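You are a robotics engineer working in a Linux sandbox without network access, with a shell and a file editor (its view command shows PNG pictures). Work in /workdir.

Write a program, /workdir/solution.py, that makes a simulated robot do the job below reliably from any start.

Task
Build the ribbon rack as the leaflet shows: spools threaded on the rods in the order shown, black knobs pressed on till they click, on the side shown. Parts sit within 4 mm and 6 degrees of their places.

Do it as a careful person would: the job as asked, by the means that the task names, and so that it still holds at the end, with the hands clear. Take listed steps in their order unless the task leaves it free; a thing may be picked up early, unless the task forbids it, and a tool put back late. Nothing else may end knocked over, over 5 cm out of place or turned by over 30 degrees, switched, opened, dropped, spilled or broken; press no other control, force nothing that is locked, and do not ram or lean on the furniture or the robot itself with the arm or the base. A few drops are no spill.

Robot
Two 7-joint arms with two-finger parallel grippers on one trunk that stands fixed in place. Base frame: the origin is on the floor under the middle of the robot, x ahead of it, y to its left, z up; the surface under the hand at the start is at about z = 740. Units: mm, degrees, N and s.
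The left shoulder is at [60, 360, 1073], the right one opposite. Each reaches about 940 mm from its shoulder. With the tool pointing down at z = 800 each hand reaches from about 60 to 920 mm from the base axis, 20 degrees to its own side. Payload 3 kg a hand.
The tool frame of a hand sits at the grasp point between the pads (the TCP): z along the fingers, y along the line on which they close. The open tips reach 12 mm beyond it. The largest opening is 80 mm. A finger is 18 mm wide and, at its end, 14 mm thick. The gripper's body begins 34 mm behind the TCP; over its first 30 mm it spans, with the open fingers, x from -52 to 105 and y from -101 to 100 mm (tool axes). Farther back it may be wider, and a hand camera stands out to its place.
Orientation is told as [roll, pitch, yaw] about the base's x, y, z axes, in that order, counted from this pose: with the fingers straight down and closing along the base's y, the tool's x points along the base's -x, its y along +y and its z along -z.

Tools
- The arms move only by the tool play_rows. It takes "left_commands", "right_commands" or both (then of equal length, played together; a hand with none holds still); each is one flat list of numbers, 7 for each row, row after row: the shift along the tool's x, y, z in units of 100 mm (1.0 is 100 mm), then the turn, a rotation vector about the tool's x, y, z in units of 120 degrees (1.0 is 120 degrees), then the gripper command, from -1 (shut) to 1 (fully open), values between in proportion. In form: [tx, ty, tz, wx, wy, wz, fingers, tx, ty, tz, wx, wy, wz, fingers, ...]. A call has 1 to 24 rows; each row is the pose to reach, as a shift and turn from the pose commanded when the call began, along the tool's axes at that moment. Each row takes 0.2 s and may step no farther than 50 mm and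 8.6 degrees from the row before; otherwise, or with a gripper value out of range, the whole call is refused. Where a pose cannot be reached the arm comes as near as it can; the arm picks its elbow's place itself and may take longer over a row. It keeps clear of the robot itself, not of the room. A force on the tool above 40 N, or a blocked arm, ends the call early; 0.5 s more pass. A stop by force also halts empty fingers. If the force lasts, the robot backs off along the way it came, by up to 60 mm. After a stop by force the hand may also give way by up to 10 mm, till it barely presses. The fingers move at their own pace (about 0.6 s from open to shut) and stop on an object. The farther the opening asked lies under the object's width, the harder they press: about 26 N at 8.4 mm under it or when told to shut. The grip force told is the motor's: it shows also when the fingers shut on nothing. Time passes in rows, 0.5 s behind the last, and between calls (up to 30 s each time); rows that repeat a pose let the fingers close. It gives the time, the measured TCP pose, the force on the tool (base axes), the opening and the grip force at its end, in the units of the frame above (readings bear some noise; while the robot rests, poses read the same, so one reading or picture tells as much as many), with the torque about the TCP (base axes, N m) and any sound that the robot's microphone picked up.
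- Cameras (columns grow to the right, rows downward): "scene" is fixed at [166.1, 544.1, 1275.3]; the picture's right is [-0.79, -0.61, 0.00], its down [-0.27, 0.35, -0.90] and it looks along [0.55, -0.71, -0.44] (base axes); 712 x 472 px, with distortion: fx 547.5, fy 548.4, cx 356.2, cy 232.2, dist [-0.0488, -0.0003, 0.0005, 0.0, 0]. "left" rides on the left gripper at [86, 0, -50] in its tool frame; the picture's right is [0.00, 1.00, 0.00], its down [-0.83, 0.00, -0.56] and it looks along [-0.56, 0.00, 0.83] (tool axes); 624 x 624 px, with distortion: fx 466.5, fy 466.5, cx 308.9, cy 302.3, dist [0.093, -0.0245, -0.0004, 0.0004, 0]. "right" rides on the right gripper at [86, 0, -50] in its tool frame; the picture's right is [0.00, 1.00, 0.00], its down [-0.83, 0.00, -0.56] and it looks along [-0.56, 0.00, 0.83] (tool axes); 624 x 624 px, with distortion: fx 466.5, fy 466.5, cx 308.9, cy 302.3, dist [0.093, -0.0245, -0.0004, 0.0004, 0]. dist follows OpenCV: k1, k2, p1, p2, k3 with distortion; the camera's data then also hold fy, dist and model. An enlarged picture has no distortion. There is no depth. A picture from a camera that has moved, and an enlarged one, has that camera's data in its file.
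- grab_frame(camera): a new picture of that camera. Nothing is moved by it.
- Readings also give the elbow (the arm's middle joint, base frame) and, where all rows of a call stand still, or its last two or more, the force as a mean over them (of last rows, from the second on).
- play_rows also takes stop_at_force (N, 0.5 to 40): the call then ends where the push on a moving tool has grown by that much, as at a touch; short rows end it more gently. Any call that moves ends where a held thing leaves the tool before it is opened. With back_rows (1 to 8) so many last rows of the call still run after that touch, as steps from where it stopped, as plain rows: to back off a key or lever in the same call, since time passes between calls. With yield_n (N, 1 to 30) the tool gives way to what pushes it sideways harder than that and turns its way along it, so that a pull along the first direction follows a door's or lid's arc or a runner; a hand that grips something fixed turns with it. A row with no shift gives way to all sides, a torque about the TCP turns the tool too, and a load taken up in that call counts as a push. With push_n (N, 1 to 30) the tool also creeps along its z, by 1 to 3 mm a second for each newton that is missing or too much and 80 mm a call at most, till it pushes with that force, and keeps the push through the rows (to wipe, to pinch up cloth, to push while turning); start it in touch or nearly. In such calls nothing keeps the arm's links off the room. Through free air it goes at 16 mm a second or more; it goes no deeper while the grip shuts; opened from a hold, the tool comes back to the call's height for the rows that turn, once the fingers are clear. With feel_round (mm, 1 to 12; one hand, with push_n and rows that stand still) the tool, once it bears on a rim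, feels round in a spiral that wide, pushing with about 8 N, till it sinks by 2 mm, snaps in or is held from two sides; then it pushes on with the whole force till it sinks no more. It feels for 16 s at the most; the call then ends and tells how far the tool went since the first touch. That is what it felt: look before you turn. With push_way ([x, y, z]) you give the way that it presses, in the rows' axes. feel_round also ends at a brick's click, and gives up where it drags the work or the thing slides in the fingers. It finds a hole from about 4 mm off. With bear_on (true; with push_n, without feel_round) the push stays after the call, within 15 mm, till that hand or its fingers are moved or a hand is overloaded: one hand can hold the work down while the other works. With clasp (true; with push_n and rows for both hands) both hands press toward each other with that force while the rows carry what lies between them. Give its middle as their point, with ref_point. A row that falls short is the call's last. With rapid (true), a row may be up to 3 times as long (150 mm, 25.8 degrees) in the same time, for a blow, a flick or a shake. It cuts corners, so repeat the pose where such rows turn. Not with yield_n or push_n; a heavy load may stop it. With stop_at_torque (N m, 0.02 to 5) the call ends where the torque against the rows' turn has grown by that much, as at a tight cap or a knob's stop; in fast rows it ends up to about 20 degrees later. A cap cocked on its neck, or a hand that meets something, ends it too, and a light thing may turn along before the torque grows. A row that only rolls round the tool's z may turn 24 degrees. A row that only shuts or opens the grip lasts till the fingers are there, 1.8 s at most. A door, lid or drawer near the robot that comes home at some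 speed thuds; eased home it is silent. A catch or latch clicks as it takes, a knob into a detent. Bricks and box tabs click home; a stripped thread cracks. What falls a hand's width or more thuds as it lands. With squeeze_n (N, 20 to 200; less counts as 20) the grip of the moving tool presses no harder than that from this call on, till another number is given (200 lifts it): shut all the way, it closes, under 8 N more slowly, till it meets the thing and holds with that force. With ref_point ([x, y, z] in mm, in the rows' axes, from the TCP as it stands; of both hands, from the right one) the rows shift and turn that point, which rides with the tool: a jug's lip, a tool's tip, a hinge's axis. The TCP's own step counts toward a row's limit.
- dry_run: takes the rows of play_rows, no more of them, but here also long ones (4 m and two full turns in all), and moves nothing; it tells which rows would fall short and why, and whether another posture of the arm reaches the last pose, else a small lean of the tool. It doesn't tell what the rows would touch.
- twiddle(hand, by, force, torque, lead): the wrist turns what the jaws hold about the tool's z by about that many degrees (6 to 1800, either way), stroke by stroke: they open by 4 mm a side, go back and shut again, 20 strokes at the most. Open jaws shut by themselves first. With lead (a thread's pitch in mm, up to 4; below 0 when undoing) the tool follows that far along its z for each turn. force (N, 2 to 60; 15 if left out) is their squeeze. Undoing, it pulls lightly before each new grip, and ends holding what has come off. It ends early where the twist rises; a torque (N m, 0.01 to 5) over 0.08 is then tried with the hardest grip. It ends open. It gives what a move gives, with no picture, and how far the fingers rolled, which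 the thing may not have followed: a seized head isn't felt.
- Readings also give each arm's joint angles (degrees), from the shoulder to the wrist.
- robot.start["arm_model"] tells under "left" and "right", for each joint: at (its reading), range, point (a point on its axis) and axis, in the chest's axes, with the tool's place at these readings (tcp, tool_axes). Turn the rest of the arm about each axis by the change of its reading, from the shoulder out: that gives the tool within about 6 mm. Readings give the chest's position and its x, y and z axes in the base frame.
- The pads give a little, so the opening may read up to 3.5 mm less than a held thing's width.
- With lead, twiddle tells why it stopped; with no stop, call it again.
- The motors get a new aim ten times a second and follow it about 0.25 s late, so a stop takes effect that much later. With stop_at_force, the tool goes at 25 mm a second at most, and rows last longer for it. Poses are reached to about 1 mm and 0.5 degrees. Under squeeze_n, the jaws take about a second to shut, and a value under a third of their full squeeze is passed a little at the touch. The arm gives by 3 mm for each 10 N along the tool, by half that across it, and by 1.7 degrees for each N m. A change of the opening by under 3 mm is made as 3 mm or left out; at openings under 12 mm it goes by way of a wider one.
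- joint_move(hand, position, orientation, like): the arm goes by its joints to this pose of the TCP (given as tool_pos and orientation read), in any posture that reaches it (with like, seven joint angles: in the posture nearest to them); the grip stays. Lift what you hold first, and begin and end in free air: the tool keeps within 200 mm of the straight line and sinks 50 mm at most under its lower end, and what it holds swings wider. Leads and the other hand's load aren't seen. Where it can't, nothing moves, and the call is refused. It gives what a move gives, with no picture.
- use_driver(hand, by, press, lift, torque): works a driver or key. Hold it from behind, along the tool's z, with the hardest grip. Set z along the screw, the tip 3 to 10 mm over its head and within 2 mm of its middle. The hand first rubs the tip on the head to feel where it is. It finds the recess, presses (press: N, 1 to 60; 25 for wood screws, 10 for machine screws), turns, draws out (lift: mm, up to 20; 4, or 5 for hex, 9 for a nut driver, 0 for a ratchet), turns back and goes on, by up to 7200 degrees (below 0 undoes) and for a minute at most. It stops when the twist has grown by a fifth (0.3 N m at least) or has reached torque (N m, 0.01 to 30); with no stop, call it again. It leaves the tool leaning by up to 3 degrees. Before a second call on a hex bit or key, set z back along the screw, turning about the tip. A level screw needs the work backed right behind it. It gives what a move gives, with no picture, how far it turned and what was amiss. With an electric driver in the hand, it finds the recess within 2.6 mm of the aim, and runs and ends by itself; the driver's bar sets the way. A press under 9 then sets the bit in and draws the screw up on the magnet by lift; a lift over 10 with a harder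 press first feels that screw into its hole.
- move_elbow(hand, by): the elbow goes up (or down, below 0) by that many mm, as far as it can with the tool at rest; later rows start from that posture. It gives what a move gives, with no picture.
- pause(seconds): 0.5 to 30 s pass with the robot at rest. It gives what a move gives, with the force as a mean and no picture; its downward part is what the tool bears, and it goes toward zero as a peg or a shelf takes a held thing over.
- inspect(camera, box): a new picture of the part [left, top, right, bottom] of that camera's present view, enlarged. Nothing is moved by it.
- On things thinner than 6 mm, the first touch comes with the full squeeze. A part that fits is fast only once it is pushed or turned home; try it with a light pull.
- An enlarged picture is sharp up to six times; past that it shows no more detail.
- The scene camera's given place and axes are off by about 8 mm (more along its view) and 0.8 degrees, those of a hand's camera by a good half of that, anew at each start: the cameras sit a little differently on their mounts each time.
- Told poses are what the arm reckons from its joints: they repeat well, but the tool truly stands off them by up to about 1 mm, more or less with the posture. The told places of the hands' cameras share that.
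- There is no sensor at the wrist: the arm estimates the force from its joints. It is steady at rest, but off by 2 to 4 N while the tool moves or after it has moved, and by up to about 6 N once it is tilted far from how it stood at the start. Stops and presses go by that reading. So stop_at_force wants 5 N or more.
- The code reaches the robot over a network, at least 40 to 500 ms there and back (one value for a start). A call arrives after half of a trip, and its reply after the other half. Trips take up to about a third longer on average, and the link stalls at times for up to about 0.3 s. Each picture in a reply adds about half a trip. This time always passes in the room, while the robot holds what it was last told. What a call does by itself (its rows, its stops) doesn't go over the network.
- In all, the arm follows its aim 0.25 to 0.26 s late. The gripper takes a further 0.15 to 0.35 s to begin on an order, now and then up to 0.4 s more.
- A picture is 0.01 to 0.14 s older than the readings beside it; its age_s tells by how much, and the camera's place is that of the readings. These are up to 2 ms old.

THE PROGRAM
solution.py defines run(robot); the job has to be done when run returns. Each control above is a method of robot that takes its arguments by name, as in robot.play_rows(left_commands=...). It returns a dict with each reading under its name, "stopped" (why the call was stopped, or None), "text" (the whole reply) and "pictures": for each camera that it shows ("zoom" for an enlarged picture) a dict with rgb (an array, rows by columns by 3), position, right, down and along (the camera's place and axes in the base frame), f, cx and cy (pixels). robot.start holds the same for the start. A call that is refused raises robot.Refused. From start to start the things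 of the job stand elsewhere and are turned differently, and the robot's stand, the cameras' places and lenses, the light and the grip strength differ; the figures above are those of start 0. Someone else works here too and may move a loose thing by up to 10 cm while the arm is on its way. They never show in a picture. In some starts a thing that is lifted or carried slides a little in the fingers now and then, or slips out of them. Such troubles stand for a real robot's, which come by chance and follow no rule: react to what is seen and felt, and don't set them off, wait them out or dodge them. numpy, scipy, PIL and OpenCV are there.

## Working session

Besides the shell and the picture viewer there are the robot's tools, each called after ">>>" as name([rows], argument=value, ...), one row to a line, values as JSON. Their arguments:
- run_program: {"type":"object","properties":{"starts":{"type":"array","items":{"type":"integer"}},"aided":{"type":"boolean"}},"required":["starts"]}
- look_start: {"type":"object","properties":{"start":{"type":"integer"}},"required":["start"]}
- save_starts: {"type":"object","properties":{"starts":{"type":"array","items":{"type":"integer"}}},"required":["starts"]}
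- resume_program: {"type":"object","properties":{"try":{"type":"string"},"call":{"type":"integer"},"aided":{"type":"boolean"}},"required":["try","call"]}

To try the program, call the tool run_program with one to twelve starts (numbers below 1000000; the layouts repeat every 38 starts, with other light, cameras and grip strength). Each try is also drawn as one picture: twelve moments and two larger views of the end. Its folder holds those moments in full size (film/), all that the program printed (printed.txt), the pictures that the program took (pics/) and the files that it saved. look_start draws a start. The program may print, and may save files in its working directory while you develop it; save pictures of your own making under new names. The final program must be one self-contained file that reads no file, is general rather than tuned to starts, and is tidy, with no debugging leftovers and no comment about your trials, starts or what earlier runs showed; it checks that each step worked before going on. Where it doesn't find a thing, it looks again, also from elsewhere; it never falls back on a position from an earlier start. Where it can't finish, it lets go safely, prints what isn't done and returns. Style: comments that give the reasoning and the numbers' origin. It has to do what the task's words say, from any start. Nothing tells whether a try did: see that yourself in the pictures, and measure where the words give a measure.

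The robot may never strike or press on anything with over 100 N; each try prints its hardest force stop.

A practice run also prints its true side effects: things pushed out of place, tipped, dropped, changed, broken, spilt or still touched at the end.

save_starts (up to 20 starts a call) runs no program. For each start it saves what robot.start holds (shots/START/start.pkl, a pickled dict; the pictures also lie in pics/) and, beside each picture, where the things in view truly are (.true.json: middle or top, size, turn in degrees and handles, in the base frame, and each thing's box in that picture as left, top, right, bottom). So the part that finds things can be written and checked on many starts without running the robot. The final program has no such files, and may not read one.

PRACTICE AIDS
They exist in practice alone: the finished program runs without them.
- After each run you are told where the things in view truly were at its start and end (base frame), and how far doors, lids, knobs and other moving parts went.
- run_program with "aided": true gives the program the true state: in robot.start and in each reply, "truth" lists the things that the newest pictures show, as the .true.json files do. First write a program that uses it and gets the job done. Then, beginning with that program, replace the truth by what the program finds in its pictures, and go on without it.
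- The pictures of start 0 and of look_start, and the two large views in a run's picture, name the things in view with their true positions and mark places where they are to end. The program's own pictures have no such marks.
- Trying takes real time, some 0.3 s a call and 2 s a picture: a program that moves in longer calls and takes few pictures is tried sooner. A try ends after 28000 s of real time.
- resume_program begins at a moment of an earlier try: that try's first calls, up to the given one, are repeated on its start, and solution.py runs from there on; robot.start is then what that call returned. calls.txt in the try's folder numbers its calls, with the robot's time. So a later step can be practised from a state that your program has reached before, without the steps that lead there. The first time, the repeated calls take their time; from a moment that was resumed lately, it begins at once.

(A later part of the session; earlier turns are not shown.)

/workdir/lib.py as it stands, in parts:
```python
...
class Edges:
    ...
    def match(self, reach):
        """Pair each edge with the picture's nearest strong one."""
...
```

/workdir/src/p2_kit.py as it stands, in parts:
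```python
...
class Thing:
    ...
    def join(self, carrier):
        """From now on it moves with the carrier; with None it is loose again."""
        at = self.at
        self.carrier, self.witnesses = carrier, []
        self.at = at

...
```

```bash
cd /workdir; ls runs | tail -30; for r in runs/05[2-4]*; do echo == $r; tail -n 12 $r/log.txt | cut -c1-200; done
```

```text
050_start27
050_start30
050_start35
051_start0
051_start13
051_start21
051_start28
051_start29
051_start31
051_start32
051_start33
051_start34
051_start36
051_start37
051_start63
052_start13
053_start13
054_start13
055_start115
055_start116
055_start117
055_start118
055_start119
055_start120
055_start121
055_start122
055_start123
055_start124
055_start125
055_start126
== runs/052_start13
  rows right [574.8 120.9 888.3] err [ 0.  -0.1 -0.1  0.1 -0.1  0.1] F [-1.7 -3.5  0.3] gap 54.9 [ 63  45  -9  91 -71  68 -48]  
  view v010 call 301 seen-aim [-0.15  0.28 -0.17] [0.19 0.04 0.15]
  rows right [575.  121.2 893.1] err [ 0.7 -0.4 -0.5 -0.2 -0.1 -0. ] F [-1.9 -2.4 -0.4] gap 54.9 [ 60  43  -7  92 -66  64 -53]  
  view v011 call 303 seen-aim [0.01 0.37 0.38] [-0.02  0.08 -0.13]
  rows right [575.1 120.7 896.4] err [ 0.3 -0.   0.2 -0.1  0.1 -0. ] F [-0.1 -1.8 -0.2] gap 54.9 [ 57  40  -4  93 -62  60 -57]  
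  view v012 call 305 seen-aim [0.26 0.24 0.47] [-0.1  -0.08 -0.05]
  rows right [574.9 121.  900.2] err [-0.1 -0.2  0.   0.1  0.1  0.1] F [ 0.2 -1.4 -1.2] gap 54.9 [ 53  38  -1  93 -56  56 -62]  
  view v013 call 307 seen-aim [ 0.15  0.29 -0.25] [ 0.06 -0.17 -0.  ]
  rows right [575.2 121.5 904.5] err [ 0.1 -0.8 -0.2 -0.   0.1 -0.1] F [ 0.2 -1.  -0.6] gap 54.9 [ 49  37   2  93 -49  54 -68]  
  view v014 call 309 seen-aim [0.15 0.72 0.26] [-0.16 -0.07  0.12]
 54.9
  view v015 call 311 seen-aim [0.31 0.69 0.33] [-0.18 -0.1   0.12]
== runs/053_start13
  fingers right 0 -> 55.1 grip 41.9 F [-0.7 -2.4  0.1] 
  rows right [573.6 122.2 904.9] err [ 0.1 -0.  -0.4 -0.1 -0.5  0. ] F [-0.8 -1.2  0.5] gap 55.1 [ 50  37   0  94 -48  53 -69]  
  view v032 call 501 seen-aim [ 0.09 -0.04  0.01] [0.08 0.29 0.01]
CYCLE 25 55.1 55.1 None [-22.8   0.5   2.2] [[-54.0, -1.0, 5.0], [-34.0, -0.0, 3.0], [-11.0, -1.0, 0.0], [9.0, -1.0, 1.0]]
  rows right [573.5 121.8 877. ] err [ 0.5  0.4 -0.1 -0.2 -0.1 -0.1] F [-1.3 -2.5  1. ] gap 55.1 [ 72  57 -16  85 -78  82 -41]  
  rows right [573.5 122.3 842.2] err [-0.2 -0.1 -0.3 -0.2 -0.2 -0.1] F [-1.  -2.5  0.4] gap 55.1 [ 72  61 -16  81 -78  82 -40] {'stop_at_force': 7} 
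  fingers right 66 -> 66.1 grip 0.0 F [-1.  -2.4  0.7] 
  rows right [575.  120.9 840. ] err [-0.3  0.3  0.2 -0.2 -0.2 -0.1] F [-1.8 -1.   0.6] gap 66.1 [ 72  62 -16  81 -78  81 -40]  
  fingers right 0 -> 54.9 grip 41.8 F [-2.5 -1.6  0.9] 
  rows right [575.8 120.5 879.4] err [-13.6   0.3  19.7  -0.4  44.8  -0.2] F [-1.2 -2.9 -0.5] gap 8.6 [ 70  53 -14  87 -76  77 -43]  {'stopped': 'stopped in row 5 (right hand): the held thing left the
  view v033 call 509 seen-aim [ 0.08  0.04 -0.38] [ 0.14 -0.01  0.01]
CYCLE 26 54.9 0.0 thud [-80.  -59.7 121.2] [[-74.0, -73.0, 146.0], [-77.0, -64.0, 128.0], [-78.0, -68.0, 102.0], [-83.0, -44.0, 94.0]]
== runs/054_start13
   hold loaded rod support 0.66 moved [-0.04  0.36  0.33 -0.02  0.37 -0.33]
   confirm base support 0.75 share 0.07 True moved [ 0.5 -0.1 -0.1 -0.  -0.  -0.1] at [705.3  11.  757.9]
  rows left [727.9   6.9 879.1] err [-0.2  0.   0.2 -0.   0.1 -0. ] F [-0.3  0.3 -1.6] gap 53.5 [ 77  64 -56  94  64  22  86] {'stop_at_force': 7} 
ROD left 0 -0.4 [ 24.   83.5 125. ] [-0.  0. 76.]
  fingers left 63.0 -> 63.5 grip 0.1 F [-0.2  0.3 -0.5] 
  rows left [685.1   8.  940.7] err [-0.1 -0.3  0.2 -0.   0.2  0.1] F [ 0.5 -0.1 -1.1] gap 63.5 [ 88  56 -63 105  62  25  86]  
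  swing left [666.9   7.4 895.2] err [ 0.3 -0.1  0.7 -0.  -0.1  0.1] gap 63.5 [ 67  42 -40 102  32  35  57] dq 1.9 t 560.5 
  swing left [666.3  11.1 977.7] err [ 0.4  0.4 -0.2 -0.  -0.   0.4] gap 63.5 [ 48  28 -20  98   5  46  27] dq 1.3 t 562.1 
  view v007 call 299 seen-aim [-0.26  0.3   0.33] [ 0.12 -0.05 -0.25]
   confirm base support 0.78 share 0.1 True moved [-0.8 -0.5 -0.1 -0.2  0.1 -0. ] at [704.5  10.6 757.9]
FIT loaded rod 1 support 0.76 [ 1.1 -0.6  2.8 -0.1 -0.6 -0. ] True [('ibbon rod', [736.0, 19.0, 848.0], -1.0, 90), ('ibbon rod', [571.0, -100.0, 822.0], -91.0, 0)]
CHECKPOINT 14 call 299 t 562.1 clock 141
```

```bash
cd /workdir && cat src/p3_arm.py && cat src/p2_kit.py
```

```text
# --------------------------------------------------------------------------
# An arm: its shape, its postures and its moves
# --------------------------------------------------------------------------

# The links with all joints at zero, as arm_model gives them: shoulder to elbow,
# elbow to wrist, wrist to TCP.  The joints turn about z, y, z, y, z, y, z.
UPPER_ARM = np.array([82.5, 0, 316])
FOREARM = np.array([-82.5, 0, 384])
WRIST_TO_TCP = np.array([-88.0, 0, 207])
STRETCHED = 27.0      # the elbow's reading at which the arm is straight and loses a direction

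# The hand in the tool's frame, from the robot's description and pictures of the hand.
SOLIDS['finger'] = [
    Solid(box((-9, 9), (0, 14), (-7, 12))),
    Solid(np.vstack([box((-9, 9), (4, 14), (-7,)), box((-11, 11), (4, 26), (-24, -34))]))]
FINGER_SKIN = np.vstack([solid.skin(4) for solid in SOLIDS['finger']])
SOLIDS['hand'] = [Solid(corners) for corners in (
    np.vstack([box((-21, 21), (-101, 101), (-34,)), box((-32, 32), (-103, 103), (-80, -126))]),
    box((-52, -20), (-19, 19), (-41, -84)),
    [(x, y, z) for x, z in ((106, -50), (92, -44), (73, -62), (86, -84), (108, -70), (25, -104),
                            (25, -86)) for y in (-18, 18)])]
HAND_SKIN = np.vstack([solid.skin(8) for solid in SOLIDS['hand']])
# The camera in the tool's frame: x to the picture's right, y down, z along its view.
CAMERA = shift(86, 0, -50) @ turn('y', -34.2) @ turn('z', 90)
OPEN = 80.0
HAND_BALLS = 5
TRUNK_FRONT = 130.0


def finger_skin(gap):
    right = FINGER_SKIN + [0, gap / 2, 0]
    return np.vstack([right, right * [1, -1, 1]])


def hand_things(tool, gap):
    """The two fingers and the hand's body."""
    return ([Thing('finger', tool @ turn('z', half) @ shift(y=gap / 2)) for half in (0, 180)]
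            + [Thing('hand', tool)])


def hand_clearance(tool, gap, things):
    return min(clearance(carry(tool, skin), 0, things) for skin in (finger_skin(gap), HAND_SKIN))


class Link:
    """Passes calls on to the robot and keeps the sounds that come with any reply."""

    def __init__(self, robot):
        self.robot, self.start, self.Refused = robot, robot.start, robot.Refused
        self.heard = []

    def call(self, name, **arguments):
        reply = getattr(self.robot, name)(**arguments)
        if reply.get('heard'):
            self.heard.append(str(reply['heard']))
        return reply


class Arm:
    def __init__(self, robot, side):
        self.robot, self.side = robot, side
        model = robot.start['arm_model'][side]
        self.shoulder = np.add(robot.start['chest position'], model['point'][0])
        self.limits = np.array(model['range'])
        sign = np.sign(model['axis'][0][2])      # the left arm's z joints count the other way
        self.signs = np.array([sign, 1, sign, 1, sign, 1, sign])
        self.note(robot.start)
        self.asked_gap = OPEN
        self.partner = None          # the other arm
        self.held = None             # the thing in the fingers
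        self.held_gap = 0.0          # the opening when the fingers had shut on it
        self.grip = None             # the grip by which it was taken
        self.mount = np.zeros(6)     # how the camera truly sits against its told place
        self.offsets = []            # the TCP as pictures tell it, less the TCP as moves tell it
        self.outward = np.sign(self.shoulder[1])
        self.parked = self.posture_over(300 * self.outward)

    # ---- readings

    def note(self, reading, aim=None):
        """Rows count from the last aim; where that was not reached, from the hand's own pose."""
        self.reading = reading
        R = Rotation.from_euler('xyz', reading[self.side + '_orientation'], degrees=True)
        self.tool = pose(R.as_matrix(), reading[self.side + '_tool_pos']) @ FINGERS_DOWN
        short = reading['stopped'] or any('out of reach' in key for key in reading)
        self.aim = self.tool if aim is None or short else aim

    @property
    def joints(self):
        return np.array(self.reading[self.side + '_joint angles'])

    @property
    def gap(self):
        return self.reading[self.side + '_finger_gap']

    @property
    def at(self):
        return self.tool

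    @property
    def hand(self):
        return hand_things(self.tool, self.gap)

    @property
    def present_grip(self):
        """The grip as it is after any sliding, and as it will be let go."""
        return replace(self.grip, tool=inv(self.held.place)).for_letting_go

    @property
    def caution(self):
        """Margins are planned twice as wide as needed, so that a part once taken can be placed."""
        return 0.5 if self.held else 1.0

    @property
    def has_dropped(self):
        """The fingers shut further when what they held has gone."""
        return self.held is not None and self.gap < self.held_gap - 5

    def check_grip(self):
        if self.has_dropped or self.held and 'left the tool' in str(self.reading['stopped']):
            raise Trouble(f'the {self.held.name} has slipped out of the {self.side} hand')

    # ---- kinematics

    def links(self, joints):
        """The tool's pose, and each joint's frame and a point on its axis."""
        frames, R = [], np.eye(3)
        for i, angle in enumerate(np.radians(joints * self.signs)):
            R = R @ axis_rotation(1 if i % 2 else 2, angle)
            frames.append(R)
        elbow = self.shoulder + frames[2] @ UPPER_ARM
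        wrist = elbow + frames[3] @ FOREARM
        tcp = wrist + frames[5] @ WRIST_TO_TCP
        return pose(R, tcp), frames, np.array([self.shoulder] * 3 + [elbow, wrist, wrist, tcp])

    def balls(self, joints):
        """Balls (centres, radii) that cover the arm and, last, the hand."""
        tool, frames, points = self.links(joints)
        elbow, wrist = points[3], points[4]
        # The forearm's last third is a plate on the wrist's inner side, and a handle stands
        # off the flange.
        plate = [(0, -y * self.outward, z, radius) for y, z, radius in (
            (20, -180, 62), (65, -120, 52), (75, -60, 52), (75, 0, 55), (0, 0, 60))]
        parts = [(elbow, frames[3], [(0, 0, 0, 80), (-82, 0, 60, 65), (-82, 0, 140, 62)]),
                 (wrist, frames[4], plate),
                 (tool[:3, 3], tool[:3, :3], [(0, 0, -140, 50), (0, 0, -180, 50), (0, 0, -220, 54),
                                              (0, 0, -245, 50), (0, -65, -135, 32)]),
                 (tool[:3, 3], tool[:3, :3], [(0, -60, -80, 65), (0, 60, -80, 65), (0, 0, -80, 65),
                                              (80, 0, -70, 40), (0, 0, -10, 65)])]
        centres = np.vstack([p + np.array(balls)[:, :3] @ R.T for p, R, balls in parts])
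        return centres, np.concatenate([np.array(balls)[:, 3] for _, _, balls in parts])

    def within_limits(self, joints):
        return ((joints > self.limits[:, 0] + 4 * self.caution).all(-1)
                & (joints < self.limits[:, 1] - 4 * self.caution).all(-1)
                & (joints[..., 3] > STRETCHED + 11 * self.caution))

    def awkwardness(self, joints):
        """Low for an upright elbow, far from the joints' ends and from singular postures."""
        def short(value, wanted):
            return np.clip(1 - value / wanted, 0, None) ** 2
        room = np.minimum(joints - self.limits[:, 0], self.limits[:, 1] - joints)
        return (4 * short(room, 25).sum(-1) + 4 * short(joints[..., 3] - STRETCHED, 35)
                + 4 * short(np.abs(joints[..., 5]), 30)
                + (joints[..., 2] / 70) ** 2 + (joints[..., 4] / 160) ** 2)

    def postures(self, tool):
        """All postures that reach the pose, the least awkward first.

        With the last joint fixed the wrist's place is known, which gives the elbow's bend;
        the other joints follow in closed form, in two ways each for wrist and shoulder.
        """
        q7 = np.radians(np.arange(*self.limits[6], 1.5)) * self.signs[6]
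        R6 = tool[:3, :3] @ axis_rotation(2, -q7)
        reach = tool[:3, 3] - R6 @ WRIST_TO_TCP - self.shoulder
        upper, fore = np.linalg.norm(UPPER_ARM), np.linalg.norm(FOREARM)
        straight = np.radians(angle_between(UPPER_ARM, FOREARM))
        with np.errstate(invalid='ignore'):
            cosine = ((reach ** 2).sum(1) - upper ** 2 - fore ** 2) / (2 * upper * fore)
            q4 = straight + np.arccos(cosine)
            in4 = axis_rotation(1, -q4) @ UPPER_ARM + FOREARM
            in6 = np.einsum('nji,nj->ni', R6, reach)
            first = np.arcsin(-in6[:, 1] / in4[:, 0])
        found = []
        for q5, flip in itertools.product((first, np.pi - first), (1, -1)):
            q6 = np.arctan2(in4[:, 0] * np.cos(q5), in4[:, 2]) - np.arctan2(in6[:, 0], in6[:, 2])
            R3 = R6 @ axis_rotation(1, -q6) @ axis_rotation(2, -q5) @ axis_rotation(1, -q4)
            q1 = np.arctan2(flip * R3[:, 1, 2], flip * R3[:, 0, 2])
            q2 = flip * np.arccos(np.clip(R3[:, 2, 2], -1, 1))
            q3 = np.arctan2(flip * R3[:, 2, 1], -flip * R3[:, 2, 0])
            found.append(np.c_[wrap(np.degrees(np.c_[q1, q2, q3, q4, q5, q6])), np.degrees(q7)])
        found = np.vstack(found) * self.signs
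        found = found[self.within_limits(found)]
        return found[np.argsort(self.awkwardness(found))]

    def posture_over(self, y):
        """A resting posture: the hand at this y, drawn back above the bench's front edge."""
        return self.postures(hand_pose((450, y, 1030), 0))[0]

    def choices(self, tool, near, count=5):
        """A few postures for the pose that differ well, easy ones near the given one first."""
        found = self.postures(tool)
        found = found[np.argsort(self.awkwardness(found) + (((found - near) / 150) ** 2).sum(1))]
        for _ in range(count):
            if len(found):
                yield found[0]
                found = found[np.abs(found - found[0]).max(1) > 20]

    def follow(self, joints, goal):
        """The posture in which straight rows from these joints arrive, or None.

        The robot's own solver moves the joints about as little as it can, and so does this.
        """
        for _ in range(40):
            tool, frames, points = self.links(joints)
            error = untwist(inv(tool) @ goal)
            size = max(np.linalg.norm(error[:3]) / 30, np.linalg.norm(error[3:]) / 8)
            if size < 0.005:
                return joints if self.within_limits(joints) else None
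            axes = np.array([R[:, 1 if i % 2 else 2] for i, R in enumerate(frames)])
            axes *= self.signs[:, None]
            rates = np.c_[np.radians(np.cross(axes, tool[:3, 3] - points)) @ tool[:3, :3],
                          axes @ tool[:3, :3]]
            step = np.linalg.lstsq(rates.T, error / max(size, 1), rcond=None)[0]
            joints = joints + step / max(np.abs(step).max() / 10, 1)
        return None

    # ---- moves

    def rows(self, poses, **options):
        """One call that leads through the poses.  Returns why it stopped early, or None."""
        ways = np.array([untwist(inv(self.aim) @ T) for T in poses]) / np.repeat([100, 120], 3)
        rows = np.c_[ways, np.full(len(ways), 2 * self.asked_gap / OPEN - 1)]
        commands = {self.side + '_commands': rows.ravel().tolist()}
        self.note(self.robot.call('play_rows', **commands, **options), poses[-1])
        log('  rows', self.side, self.tool[:3, 3].round(1), 'err', untwist(inv(poses[-1]) @ self.tool).round(1), 'F', np.array(self.reading[self.side + '_force']), 'gap', self.gap, self.joints.round().astype(int), options or '', extras(self.reading))  #DBG
        self.check_grip()
        return self.reading['stopped']

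    def play(self, goal, step=45.0, turn_step=8.0, rest=0, **options):
        """Straight rows to a pose, and so many that rest there.  Returns as rows does."""
        while True:
            start, before = self.aim, self.tool
            length, angle = np.linalg.norm(untwist(inv(start) @ goal).reshape(2, 3), axis=1)
            count = int(max(length / step, angle / turn_step)) + 1
            poses = [blend(start, goal, k / count) for k in range(1, min(count, 24 - rest) + 1)]
            stopped = self.rows(poses + poses[-1:] * rest, **options)
            if stopped or len(poses) == count:
                return stopped
            if np.abs(untwist(inv(before) @ self.tool)).max() < 1:
                return 'out of reach'

    def glide(self, goal, **options):
        """A straight move that is meant to touch nothing."""
        stopped = self.play(goal, **options)
        if stopped or np.linalg.norm(self.tool[:3, 3] - goal[:3, 3]) > 5:
            raise Trouble(f'the {self.side} hand did not get through: {stopped or "out of reach"}')

    def set_fingers(self, gap):
        """Only the fingers move; such a row lasts till they are there."""
        self.asked_gap = float(np.clip(gap, 0, OPEN))
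        row = [0.0] * 6 + [2 * self.asked_gap / OPEN - 1]
        self.note(self.robot.call('play_rows', **{self.side + '_commands': row}), self.aim)
        log('  fingers', self.side, gap, '->', self.gap, 'grip', self.reading[self.side + '_grasp_force'], 'F', np.array(self.reading[self.side + '_force']), extras(self.reading))  #DBG

    def wait(self, seconds):
        self.note(self.robot.call('pause', seconds=seconds), self.aim)

    def look(self):
        """A picture from the hand's camera; an enlarged one is free of distortion."""
        reply = self.robot.call('inspect', camera=self.side, box=[0, 0, 624, 624])
        picture = reply['pictures']['zoom']
        # The camera's told pose is finer than the tool's, but stands off it by a fixed bit.
        axes = Rotation.from_matrix(np.c_[picture['right'], picture['down'], picture['along']])
        seen = pose(axes.as_matrix(), picture['position']) @ inv(CAMERA)
        self.offsets.append(seen[:3, 3] - self.reading[self.side + '_tool_pos'])
        self.tool = shift(*-np.median(self.offsets, 0)) @ seen
        save_view(self, reply)  #DBG
        return View(self, picture)

    def swing(self, joints):
        """A move by the joints to a posture.  Tells whether the robot took it on."""
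        tool = self.links(joints)[0]
        try:
            self.note(self.robot.call(
                'joint_move', hand=self.side, position=tool[:3, 3].tolist(),
                orientation=roll_pitch_yaw(tool), like=joints.tolist()), tool)
        except self.robot.Refused:
            log('  swing REFUSED', self.side, joints.round())  #DBG
            return False
        log('  swing', self.side, self.tool[:3, 3].round(1), 'err', untwist(inv(tool) @ self.tool).round(1), 'gap', self.gap, self.joints.round().astype(int), 'dq', np.abs(self.joints - joints).max().round(1), 't', self.reading['t'], extras(self.reading))  #DBG
        self.check_grip()
        if self.reading['stopped']:
            raise Trouble(f'the {self.side} arm was stopped: {self.reading["stopped"]}')
        return True


# --------------------------------------------------------------------------
# The kit and the room.  All sizes were measured in enlarged pictures.
# --------------------------------------------------------------------------

BENCH_Z, MAT_Z = 740.0, 749.0
# The mat's frame: its origin lies on the mat midway between the sides' stands,
# x points to the back wall, y to the left.
MAT_X, MAT_Y = (-236.0, 104.0), (-377.5, 379.5)
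BENCH_FRONT = -285.0
STANDS = (138.0, -138.0)                       # y of the stands that hold the sides
HOLDERS = ((-180.0, 110.0), (-180.0, -110.0))  # the blocks in which the rods stand

# The base's frame, which is the rack's: x toward the tall end, y to the left.
SLOT_Y, SLOT_FLOOR, BASE_TOP = 62.25, 4.0, 18.0
# A side's upper outline as (x, height over its foot).  The rail seats are 13 wide
# and 8 deep; the rods' notches are U-shaped and widen at the mouth.
SIDE_OUTLINE = [(-90, 45), (-82.5, 45), (-82.5, 37), (-69.5, 37), (-69.5, 45), (-62, 45),
                (-49, 66), (-41, 66), (-37.5, 61), (-37.5, 49), (-34.5, 44), (-25.5, 44),
                (-22.5, 49), (-22.5, 61), (-19, 66), (-8, 70), (9, 111), (19, 111),
                (22.5, 106), (22.5, 94), (25.5, 89), (34.5, 89), (37.5, 94), (37.5, 106),
                (41, 111), (51, 113), (62, 125), (69.5, 125), (69.5, 117), (82.5, 117),
                (82.5, 125), (90, 125)]
# A rail's outline, with the notches that go over the sides.
RAIL_OUTLINE = [(-80, 0), (-68.5, 0), (-68.5, 6), (-55.5, 6), (-55.5, 0), (55.5, 0), (55.5, 6),
                (68.5, 6), (68.5, 0), (80, 0), (80, 20), (-80, 20)]
# The leaflet's order, from the rod's wooden head to the black knob.
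SPOOL_ORDER = {'upper': ('blue', 'purple', 'pink', 'white', 'black'),
               'lower': ('red', 'orange', 'yellow', 'green', 'teal')}

# Turned parts as (radius, z).  A knob is shaped like the rod's own head; z runs from
# its closed end to the flange with the socket.
KNOB_PROFILE = [(0, 0), (9, 0), (12, 2.5), (12, 12.5), (7, 14.5), (7, 28.5), (11, 30.5),
                (11, 32), (0, 32)]
ROD_PROFILE = KNOB_PROFILE[:-1] + [(5, 32), (5, 144.5), (3.5, 146), (0, 146)]
KNOB_LENGTH, ROD_LENGTH = 32.0, 146.0
LOADED_LENGTH = 167.0          # knob home: the two necks then lie as far apart as the slots
SPOOL_RADIUS, SPOOL_HEIGHT = 28.0, 20.0
SPOOL_PLAY = LOADED_LENGTH - 2 * KNOB_LENGTH - 5 * SPOOL_HEIGHT
SPOOL_RINGS = (6.1, 11.1, 22.8, 28.0)   # hole, card, coloured label, card

# The parts' places in the rack's frame.  A rail sinks into a seat by its own notch's 6 mm,
# and a rod's knob goes to the right, which is -y.
SIDE_PLACES = {'right': shift(0, -SLOT_Y, SLOT_FLOOR), 'left': shift(0, SLOT_Y, SLOT_FLOOR)}
RAIL_PLACES = {which: flat_pose(x, 0, SLOT_FLOOR + seat - 6, 90)
               for which, x, seat in (('rear', 76, 117), ('front', -76, 37))}
ROD_PLACES = {which: shift(x, LOADED_LENGTH / 2, SLOT_FLOOR + height) @ turn('x', 90)
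              for which, x, height in (('upper', 30, 95), ('lower', -30, 50))}
KNOB_PLACE = shift(z=LOADED_LENGTH) @ turn('x', 180)      # in its rod's frame


def side_slab(x0, x1, *tops):
    """A convex piece of a side between x0 and x1 under the given upper corners."""
    return [(x, y, z) for x, z in ((x0, 0), (x1, 0), *tops) for y in (-6, 6)]


def heap(*outline):
    """A crumpled cloth beside the mat: low at its hem, higher within."""
    middle = np.mean(outline, 0)
    return [(*(middle + (corner - middle) * size), z) for corner in outline
            for size, z in ((1, -20), (1, 8), (0.75, 35))]


SOLIDS = {kind: [Solid(corners) for corners in pieces] for kind, pieces in {
    'base': [box((-102, 102), (-85, 85), (0, BASE_TOP))],
    'side': [side_slab(-90, -62, (-90, 45), (-62, 45)),
             side_slab(-62, -8, (-62, 45), (-49, 66), (-8, 70)),
             side_slab(-8, 51, (-8, 70), (9, 111), (51, 113)),
             side_slab(51, 90, (51, 113), (62, 125), (90, 125))],
    'rail': [box((-80, 80), (-6, 6), (0, 20))],
    'spool': [lathe((SPOOL_RADIUS, -10), (SPOOL_RADIUS, 10))],
    'knob': [lathe(*KNOB_PROFILE[1:5]), lathe(*KNOB_PROFILE[4:6]), lathe(*KNOB_PROFILE[5:8])],
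    'rod': [lathe(*ROD_PROFILE[1:5]), lathe(*ROD_PROFILE[4:6]), lathe(*ROD_PROFILE[5:8]),
            lathe(*ROD_PROFILE[8:11])],
    'loaded rod': [lathe((12, 0), (12, LOADED_LENGTH)),
                   lathe((SPOOL_RADIUS, 32), (SPOOL_RADIUS, 135))],
    'stand': [box((-99, 99), (-17.3, 17.3), (0, 12))],
    'holder': [box((-24, 24), (-24, 24), (0, 9))],
    'mat': [box(MAT_X, MAT_Y, (-30, 0))],
    'bench': [box((-900, 300), (-900, 900), (-60, BENCH_Z - MAT_Z))],
    'room': [box((102, 300), (-475, 475), (76, 106)),                    # the leaflet's ledge
             [(x, y, z) for x, z in ((121, 100), (193, 390), (300, 390), (300, 100))
              for y in (-475, 475)],                                     # leaflets
             box((195, 300), (-600, 600), (-60, 900)),                   # back wall
             box((0, 300), (-600, 600), (515, 900)),                     # shelf with its lamp
             box((-340, 300), (-900, -565), (-60, 1200)),                # cabinet
             box((-340, 300), (565, 900), (-60, 1200))],                 # left wall
    'unseen': [box((-260, 120), (-420, 420), (-60, 160))],
    'elbow room': [box((-110, 110), (-110, 110), (-110, 110))],
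    'over the rack': [box((-125, 125), (-105, 105), (-900, 900))],
    'before the mat': [box((-900, -225), (-900, 900), (-900, 900))],
    'cloths': [heap((-105, 452), (-65, 402), (50, 422), (90, 490), (75, 560), (-40, 600)),
               heap((-95, -390), (-30, -387), (25, -397), (62, -415), (72, -450), (40, -570),
                    (-230, -570), (-230, -440))],
}.items()}
# The mat as it is laid out at the start.
SOLIDS['layout'] = [Solid(solid.corners + (0, y, 0))
                    for solid in SOLIDS['side'] + SOLIDS['stand'] for y in STANDS]
BOARDS, SMALL_PARTS = ('side', 'rail'), ('spool', 'rail', 'knob')
SKINS = {kind: np.vstack([solid.skin(6) for solid in SOLIDS[kind]])
         for kind in ('base', 'side', 'loaded rod', *SMALL_PARTS)}


def middle_of(kind):
    corners = np.vstack([solid.corners for solid in SOLIDS[kind]])
    return (corners.min(0) + corners.max(0)) / 2


def resting(kind, point, yaw, roll=0):
    """The pose of a part that lies with its middle over the point; unrolled, a board stands."""
    pitch = 90 * (kind in ('knob', 'loaded rod'))
    T = turn('y', pitch) @ turn('x', roll) @ shift(*-middle_of(kind))
    return flat_pose(*point, yaw) @ raised(T, -carry(T, SKINS[kind])[:, 2].min())


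class Thing:
    """Something whose shape is known, with its pose as last seen."""

    def __init__(self, kind, at, name=None):
        self.kind, self.name = kind, name or kind
        self.carrier = None      # the part that it is built on, or the arm that holds it
        self.place = at          # its pose on the carrier, or else in the room
        self.witnesses = []      # the views that showed how it lies, if it lies askew
        self.haunts = {}         # the poses that it was taken from and is bound for

    @property
    def at(self):
        return self.carrier.at @ self.place if self.carrier else self.place

    @at.setter
    def at(self, T):
        self.place = inv(self.carrier.at) @ T if self.carrier else T

    def join(self, carrier):
        """From now on it moves with the carrier; with None it is loose again."""
        at = self.at
        self.carrier, self.witnesses = carrier, []
        self.at = at

    @property
    def solids(self):
        return SOLIDS[self.kind]

    @property
    def middle(self):
        return carry(self.at, middle_of(self.kind))

    @property
    def skin(self):
        return carry(self.at, SKINS[self.kind])

    def is_at(self, wanted, distance, angle):
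        """Is it within so many mm and degrees of this pose, or of one that looks the same?"""
        T = inv(wanted) @ self.at
        x, z = angle_between(T[:3, 0], X_AXIS), angle_between(T[:3, 2], Z_AXIS)
        slant = {'side': max(x, z), 'rail': max(min(x, 180 - x), z),
                 'spool': min(z, 180 - z)}.get(self.kind, z)
        middle = middle_of(self.kind)
        return np.linalg.norm(carry(T, middle) - middle) < distance and slant < angle


def clearance(points, radii, things, enough=40.0):
    """The smallest gap between some balls (radius 0 for points) and the things."""
    middle = (points.min(0) + points.max(0)) / 2
    spread = np.linalg.norm(points.max(0) - middle) + np.max(radii)
    gap = enough
    for thing in things:
        back, local = inv(thing.at), None
        centre = carry(back, middle)
        for solid in thing.solids:
            if (solid.normals @ centre + solid.offsets).max() - spread < gap:
                local = carry(back, points) if local is None else local
                gap = min(gap, (solid.distance(local) - radii).min())
    return gap
```

```bash
cd /workdir && grep -l "pop" runs/05[01]*/log.txt; for r in $(grep -l "pop" runs/05[01]*/log.txt); do echo == $r; n=$(grep -n "pop" $r | head -1 | cut -d: -f1); sed -n "$((n-6)),$((n+3))p" $r | cut -c1-330; done; diff src_bak9/p7_handling.py src/p7_handling.py
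```

```text
runs/050_start25/log.txt
runs/051_start13/log.txt
== runs/050_start25/log.txt
  rows left [615.1  70.2 840.4] err [-0.1 -0.6  0.1  0.1 -0.1  0. ] F [-1.7  1.9  7.2] gap 72.2 [ 64  52 -20 102 -78  78 -30] {'stop_at_force': 10.0} 
  fingers left 0 -> 54.2 grip 24.0 F [-1.8  2.   7. ] 
TIP 7 y 1.0
  rows left [615.2  69.3 903.5] err [-0.3  0.1 -0.3 -0.1  0.   0. ] F [-1.8  0.1  1.7] gap 54.2 [ 43  25  -9 114 -50  45 -64]  
  view v083 call 325 seen-aim [ 0.01  0.45 -0.59] [-0.1   0.01 -0.03]
   hold loaded rod support 0.66 share 0.43 moved [-1.36 -0.43  2.3   0.   -0.22 -0.34]
  swing left [614.7  66.8 905.1] err [-54.3 -78.9  62.1  14.1  -9.9 -62.4] gap 8.7 [ 43  25  -9 113 -50  46 -64] dq 50.6 t 657.0 {'stopped': 'stopped (left hand): the held thing left the tool; the commanded pose is now the measured one', 'heard': 'pop, thud, thud, thud, thud', 'stopped (left hand)': 'the held thing left the tool
TROUBLE the loaded rod has slipped out of the left hand
  fingers left 12.0 -> 12.1 grip 0.0 F [-0.6  1.1  4.2] 
  swing left [535.4  60.7 980.9] err [ 0.   0.6  0.4 -0.1 -0.1 -0.1] gap 12.1 [ 38  10  -6 119   4  55  29] dq 2.3 t 665.7 
== runs/051_start13/log.txt
   confirm loaded rod support 0.73 share 0.96 True moved [ 0.4  1.5  0.1 -0.1 -0.1 -0. ] at [574.8 121.2 832.8]
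    ratio [0.45 0.95 1.09]
   confirm teal support 0.88 share 0.98 True moved [-0.3 -0.  -0.   0.   0.  -0. ] at [ 788.6 -265.5  759. ]
  rows right [573.6 121.6 841.2] err [-0.1  0.3 -0.3 -0.1  0.   0. ] F [-3.6 -2.3  1.4] gap 71.6 [ 71  61 -15  81 -79  82 -39] {'stop_at_force': 10.0} 
  fingers right 0 -> 54.9 grip 41.7 F [-3.6 -2.4  1.4] 
TIP 7 y 1.0
  rows right [574.  121.6 904.6] err [ 0.2  0.1 -0.2  0.2 -0.  -0. ] F [ 0.2 -1.1 -1.3] gap 55.3 [ 49  37   2  94 -49  54 -68]  {'heard': 'pop, thud'}
  view v073 call 288 seen-aim [-0.14  0.13  0.18] [ 0.06 -0.03  0.05]
   hold loaded rod support 0.21 moved [ 0.06  0.3  -2.24 -0.01 -0.34  0.38]
   hold loaded rod support 0.16 moved [-36.71  -0.36   3.79  -0.21 -10.5    1.05]
55c55
<         tips += abs(keel) / 12 * (1.5 + opening / 10)
---
>         tips += (tips == 2) * abs(keel) / 12 * (1.5 + opening / 10)      # the lower finger's dip
74c74
<     return [Grip(abs(lean) / 25 + (opening < 70) + 3 * (abs(lean) > 30) + 2 * (tips > 3) + short / 2,
---
>     return [Grip(cost + abs(lean) / 25 + 3 * (abs(lean) > 30) + (opening < 70),
78c78
<             for tips, short in ((2.5, 0), (2.5, 5), (8, 0), (8, 5))]
---
>             for cost, tips, short in ((0, 2.5, 0), (2.5, 2.5, 5), (2, 8, 0), (4.5, 8, 5))]
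101c101
<     """Across the spools near the middle; held by an end, a loaded rod droops out of the pads.
---
>     """Across a spool near the middle; held by an end, a loaded rod droops out of the pads.
103c103
<     Best with a pad on two spools, which keeps the rod from tilting in their holes.
---
>     The pads just fit on one spool.  Were they on two, one that slid would wrench the knob off.
105c105
<     return [Grip(cost + abs(abs(lean) - 90) / 20 + (lean > 0) + depth / 4 + (opening < 70),
---
>     return [Grip(cost + abs(abs(lean) - 90) / 10 + (lean > 0) + depth / 4 + (opening < 70),
107c107
<             for cost, z in ((0, 92), (0.3, 72), (2.5, 112), (2.5, 52))
---
>             for cost, z in ((0, 82), (3, 102), (3, 62))
194,196c194,196
<         itself = Thing(part.kind, at)
<         caution = arm.caution
<         if tool[2, 2] > 0.3 or hand_clearance(tool, grip.opening, ground + [itself]) < 1.2 * caution:
---
>         itself, caution = Thing(part.kind, at), arm.caution
>         if (tool[2, 2] > 0.3
>                 or hand_clearance(tool, grip.opening, ground + [itself]) < 1.2 * caution):
213,214c213,215
<                 if all(q is not None and
<                        self.arm_gap(arm, q, ground + around, other_joints) > 8 * caution for q in way):
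---
>                 if all(q is not None
>                        and self.arm_gap(arm, q, ground + around, other_joints) > 8 * caution
>                        for q in way):
286,287c287,288
<                     total = own + grip.cost + placing(taker, grip) + (station or Choice(np.inf)).cost
<                     if total < best.cost:
---
>                     total = station and own + grip.cost + station.cost + placing(taker, grip)
>                     if station and total < best.cost:
539a541
>         kind, end = part.kind, shift()
541,543c543,544
<         slides = range(-39, 40, 13) if part.kind == 'loaded rod' else (0,)
<         searches = [((0,), (2, 0.7, 2, 0.5, 2, 0.5)), (slides, (7, 0.7, 7, 1, 12, 1))]
<         if part.kind in BOARDS and abs(before[1, 1]) > 0.7:      # edge-on, that does not show
---
>         searches = [((0,), (2, 0.7, 2, 0.5, 2, 0.5)), ((0,), (7, 0.7, 7, 1, 12, 1))]
>         if kind in BOARDS and abs(before[1, 1]) > 0.7:      # edge-on, that does not show
544a546,549
>         if kind == 'loaded rod':      # it has play in its spools, so go by the end under the camera
>             kind, end = 'knob', max(end, KNOB_PLACE, key=lambda end: (before @ end)[0, 3])
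>             searches = [((0,), (2, 0.7, 1, 0.01, 2, 2)),
>                         (range(-40, 21, 10), (6, 0.7, 4, 0.01, 12, 2))]
546c551
<             fits = [(0.5, before)]
---
>             fits = [(0.5 if kind == part.kind else FALLEN, before)]
548,552c553,558
<                 part.place = shift(slide) @ before
<                 fits.append((fit(part, view, [], spread, view.tool).support, part.place))
<                 log('   hold', part.name, 'support', round(fits[-1][0], 2), 'moved', untwist(part.place @ inv(before)).round(2))  #DBG
<             support, part.place = max(fits, key=lambda found: found[0])
<             if support > 0.5:
---
>                 twin = Thing(kind, view.tool @ shift(slide) @ before @ end)
>                 support = fit(twin, view, [], spread, view.tool).support
>                 fits.append((support, inv(view.tool) @ twin.at @ inv(end)))
>                 log('   hold', part.name, 'support', round(support, 2), 'moved', untwist(fits[-1][1] @ inv(before)).round(2))  #DBG
>             part.place = max(fits, key=lambda found: found[0])[1]
>             if part.place is not before:
616c622
<             except Trouble as trouble:
---
>             except (Trouble, self.robot.Refused) as trouble:
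```

```bash
cd /workdir && for r in runs/055*; do echo "== $r $(grep -c '^pick' $r/log.txt) picks"; grep -h "TROUBLE" $r/log.txt | cut -c1-150 | uniq -c | head -8; done; for s in 120 124; do r=runs/055_start$s/log.txt; n=$(grep -n "pop" $r | head -1 | cut -d: -f1); sed -n "$((n-8)),$((n+1))p" $r | cut -c1-420; done
```

```text
== runs/055_start115 20 picks
== runs/055_start116 19 picks
== runs/055_start117 21 picks
      1 TROUBLE the knob does not lie as it seemed to
== runs/055_start118 20 picks
== runs/055_start119 19 picks
== runs/055_start120 21 picks
      1 TROUBLE the loaded rod has slipped out of the right hand
      7 TROUBLE the loaded rod is nowhere to be seen
== runs/055_start121 21 picks
      1 TROUBLE the left hand did not get through: out of reach
== runs/055_start122 19 picks
== runs/055_start123 20 picks
== runs/055_start124 13 picks
      1 TROUBLE the loaded rod has slipped out of the left hand
      7 TROUBLE the loaded rod is nowhere to be seen
== runs/055_start125 19 picks
== runs/055_start126 19 picks
  view v124 call 472 seen-aim [-0.98 -0.2  -0.37] [0.12 0.21 0.04]
   confirm loaded rod support 0.74 share 0.93 True moved [-0.3 -0.5 -0.1 -0.1  0.   0. ] at [ 564.2 -100.8  832.4]
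  rows right [ 563.2 -100.8  830.9] err [-0.   0.5  0.1 -0.  -0.2  0. ] F [ 0.8 -2.1 -2.4] gap 72.3 [  48   41   -1  122 -102   86  -17] {'stop_at_force': 10.0} 
  fingers right 0 -> 54.8 grip 35.1 F [ 0.8 -1.9 -2.4] 
TIP 7 y 1.0
  rows right [ 562.8 -100.3  893.8] err [-0.5  0.3 -0.2  0.2  0.  -0.1] F [-0.1 -1.7 -2.8] gap 54.8 [ 28  16   4 129 -69  36 -60]  
  view v125 call 476 seen-aim [-0.54 -0.21 -0.29] [-0.07 -0.09  0.06]
   hold loaded rod support 0.94 moved [-0.97  0.14  0.63 -0.    0.36 -0.21]
  swing right [633.5 -26.1 912. ] err [ 34.8  21.8 -13.7 -13.2  -0.7 -18.1] gap 10.9 [ 16  26  13 115 -71  23 -17] dq 40.8 t 1137.6 {'stopped': 'stopped (right hand): the held thing left the tool; the commanded pose is now the measured one', 'heard': 'pop, thud, thud, thud, thud', 'stopped (right hand)': 'the held thing left the tool; the commanded pose is now the measured one'}
TROUBLE the loaded rod has slipped out of the right hand
   confirm knob support 0.91 share 1.0 True moved [ 1.  -0.   0.2  0.  -0.6 -0. ] at [631.1 218.6 761. ]
  rows left [580.8 100.  830.8] err [-0.3 -0.5  0.1  0.1 -0.   0. ] F [ 0.2  1.5 -3.9] gap 72.0 [ 55  42  -9 119 -99  80 -17] {'stop_at_force': 10.0} 
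  view v081 call 317 seen-aim [-0.61  0.06 -0.62] [0.01 0.24 0.08]
   confirm loaded rod support 0.74 share 0.92 True moved [-0.   1.6 -0.2 -0.2 -0.  -0. ] at [614.9 119.  832.4]
   confirm knob support 0.84 share 1.0 True moved [-0.   0.  -0.6 -0.  -0.2 -0. ] at [631.6 218.7 761. ]
  rows left [613.9 119.  830.3] err [-0.6 -0.5  0.1  0.  -0.3  0.1] F [ 0.6  1.8 -2.5] gap 72.0 [  52   44  -11  117 -102   78  -18] {'stop_at_force': 10.0} 
  fingers left 0 -> 54.0 grip 23.8 F [ 0.9  1.8 -2.7] 
TIP 7 y 1.0
  rows left [538.7  68.9 987.2] err [ -14.3    5.1 -128.9  -29.8  120.5   20. ] F [ 3.6  2.8 12.3] gap 33.8 [  75   58  -33  128 -127  133   -8]  {'stopped': 'stopped in row 5 (left hand): the force on the tool passed its limit at 3054 N (the readings are from after th', 'the left wrist leant on something, up to 2424 N': '', 'heard': 'pop, thud, thud, thud, thud', 'stops so far': '1, the hardest at 3054 N'}
TROUBLE the loaded rod has slipped out of the left hand
```

```bash
cd /workdir && for r in runs/050* runs/051* runs/055*; do t=$(grep -h "TROUBLE.*slipped" $r/log.txt | sed 's/TROUBLE the //; s/ has slipped out of the / /; s/ hand//' | tr '\n' ';'); s=$(python3 - "$r/log.txt" <<'E'
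import re,sys
out=[]
for l in open(sys.argv[1]):
    m=re.match(r'\s+hold (.*?) support ([\d.]+).*moved \[(.*?)\]',l)
    if m and float(m[2])>0.5:
        v=[float(x) for x in m[3].split()]
        if max(abs(v[0]),abs(v[2]))>3.2: out.append(f'{m[1]}({v[0]:.0f},{v[2]:.0f},{v[4]:.0f}d)')
print(' '.join(out))
E
); echo "${r#runs/} picks $(grep -c '^pick' $r/log.txt) | $t | $s"; done
```

```text
050_start13 picks 15 |  | 
050_start16 picks 19 |  | 
050_start19 picks 21 |  | loaded rod(-0,4,3d)
050_start20 picks 26 |  | loaded rod(-1,4,2d)
050_start22 picks 23 |  | 
050_start23 picks 21 | red right; | blue(-1,-4,-1d) loaded rod(-1,4,2d)
050_start24 picks 21 |  | loaded rod(0,3,-1d)
050_start25 picks 13 | loaded rod left; | 
050_start26 picks 22 |  | 
050_start27 picks 21 |  | loaded rod(-1,5,1d)
050_start30 picks 20 |  | knob(0,-4,-10d) loaded rod(-2,5,1d)
050_start35 picks 21 | blue left; | 
051_start0 picks 20 |  | loaded rod(-0,3,2d)
051_start13 picks 11 |  | loaded rod(-23,-4,10d)
051_start21 picks 20 |  | 
051_start28 picks 20 |  | loaded rod(28,-1,6d) loaded rod(41,-1,1d)
051_start29 picks 19 |  | 
051_start31 picks 21 |  | 
051_start32 picks 21 |  | loaded rod(-1,4,2d)
051_start33 picks 24 | rail right; | 
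051_start34 picks 26 |  | 
051_start36 picks 19 |  | 
051_start37 picks 21 | blue left;knob right; | 
051_start63 picks 21 |  | 
055_start115 picks 20 |  | loaded rod(-26,4,5d) loaded rod(-26,7,6d)
055_start116 picks 19 |  | 
055_start117 picks 21 |  | 
055_start118 picks 20 |  | 
055_start119 picks 19 |  | 
055_start120 picks 21 | loaded rod right; | 
055_start121 picks 21 |  | 
055_start122 picks 19 |  | 
055_start123 picks 20 |  | 
055_start124 picks 13 | loaded rod left; | 
055_start125 picks 19 |  | 
055_start126 picks 19 |  | 
```

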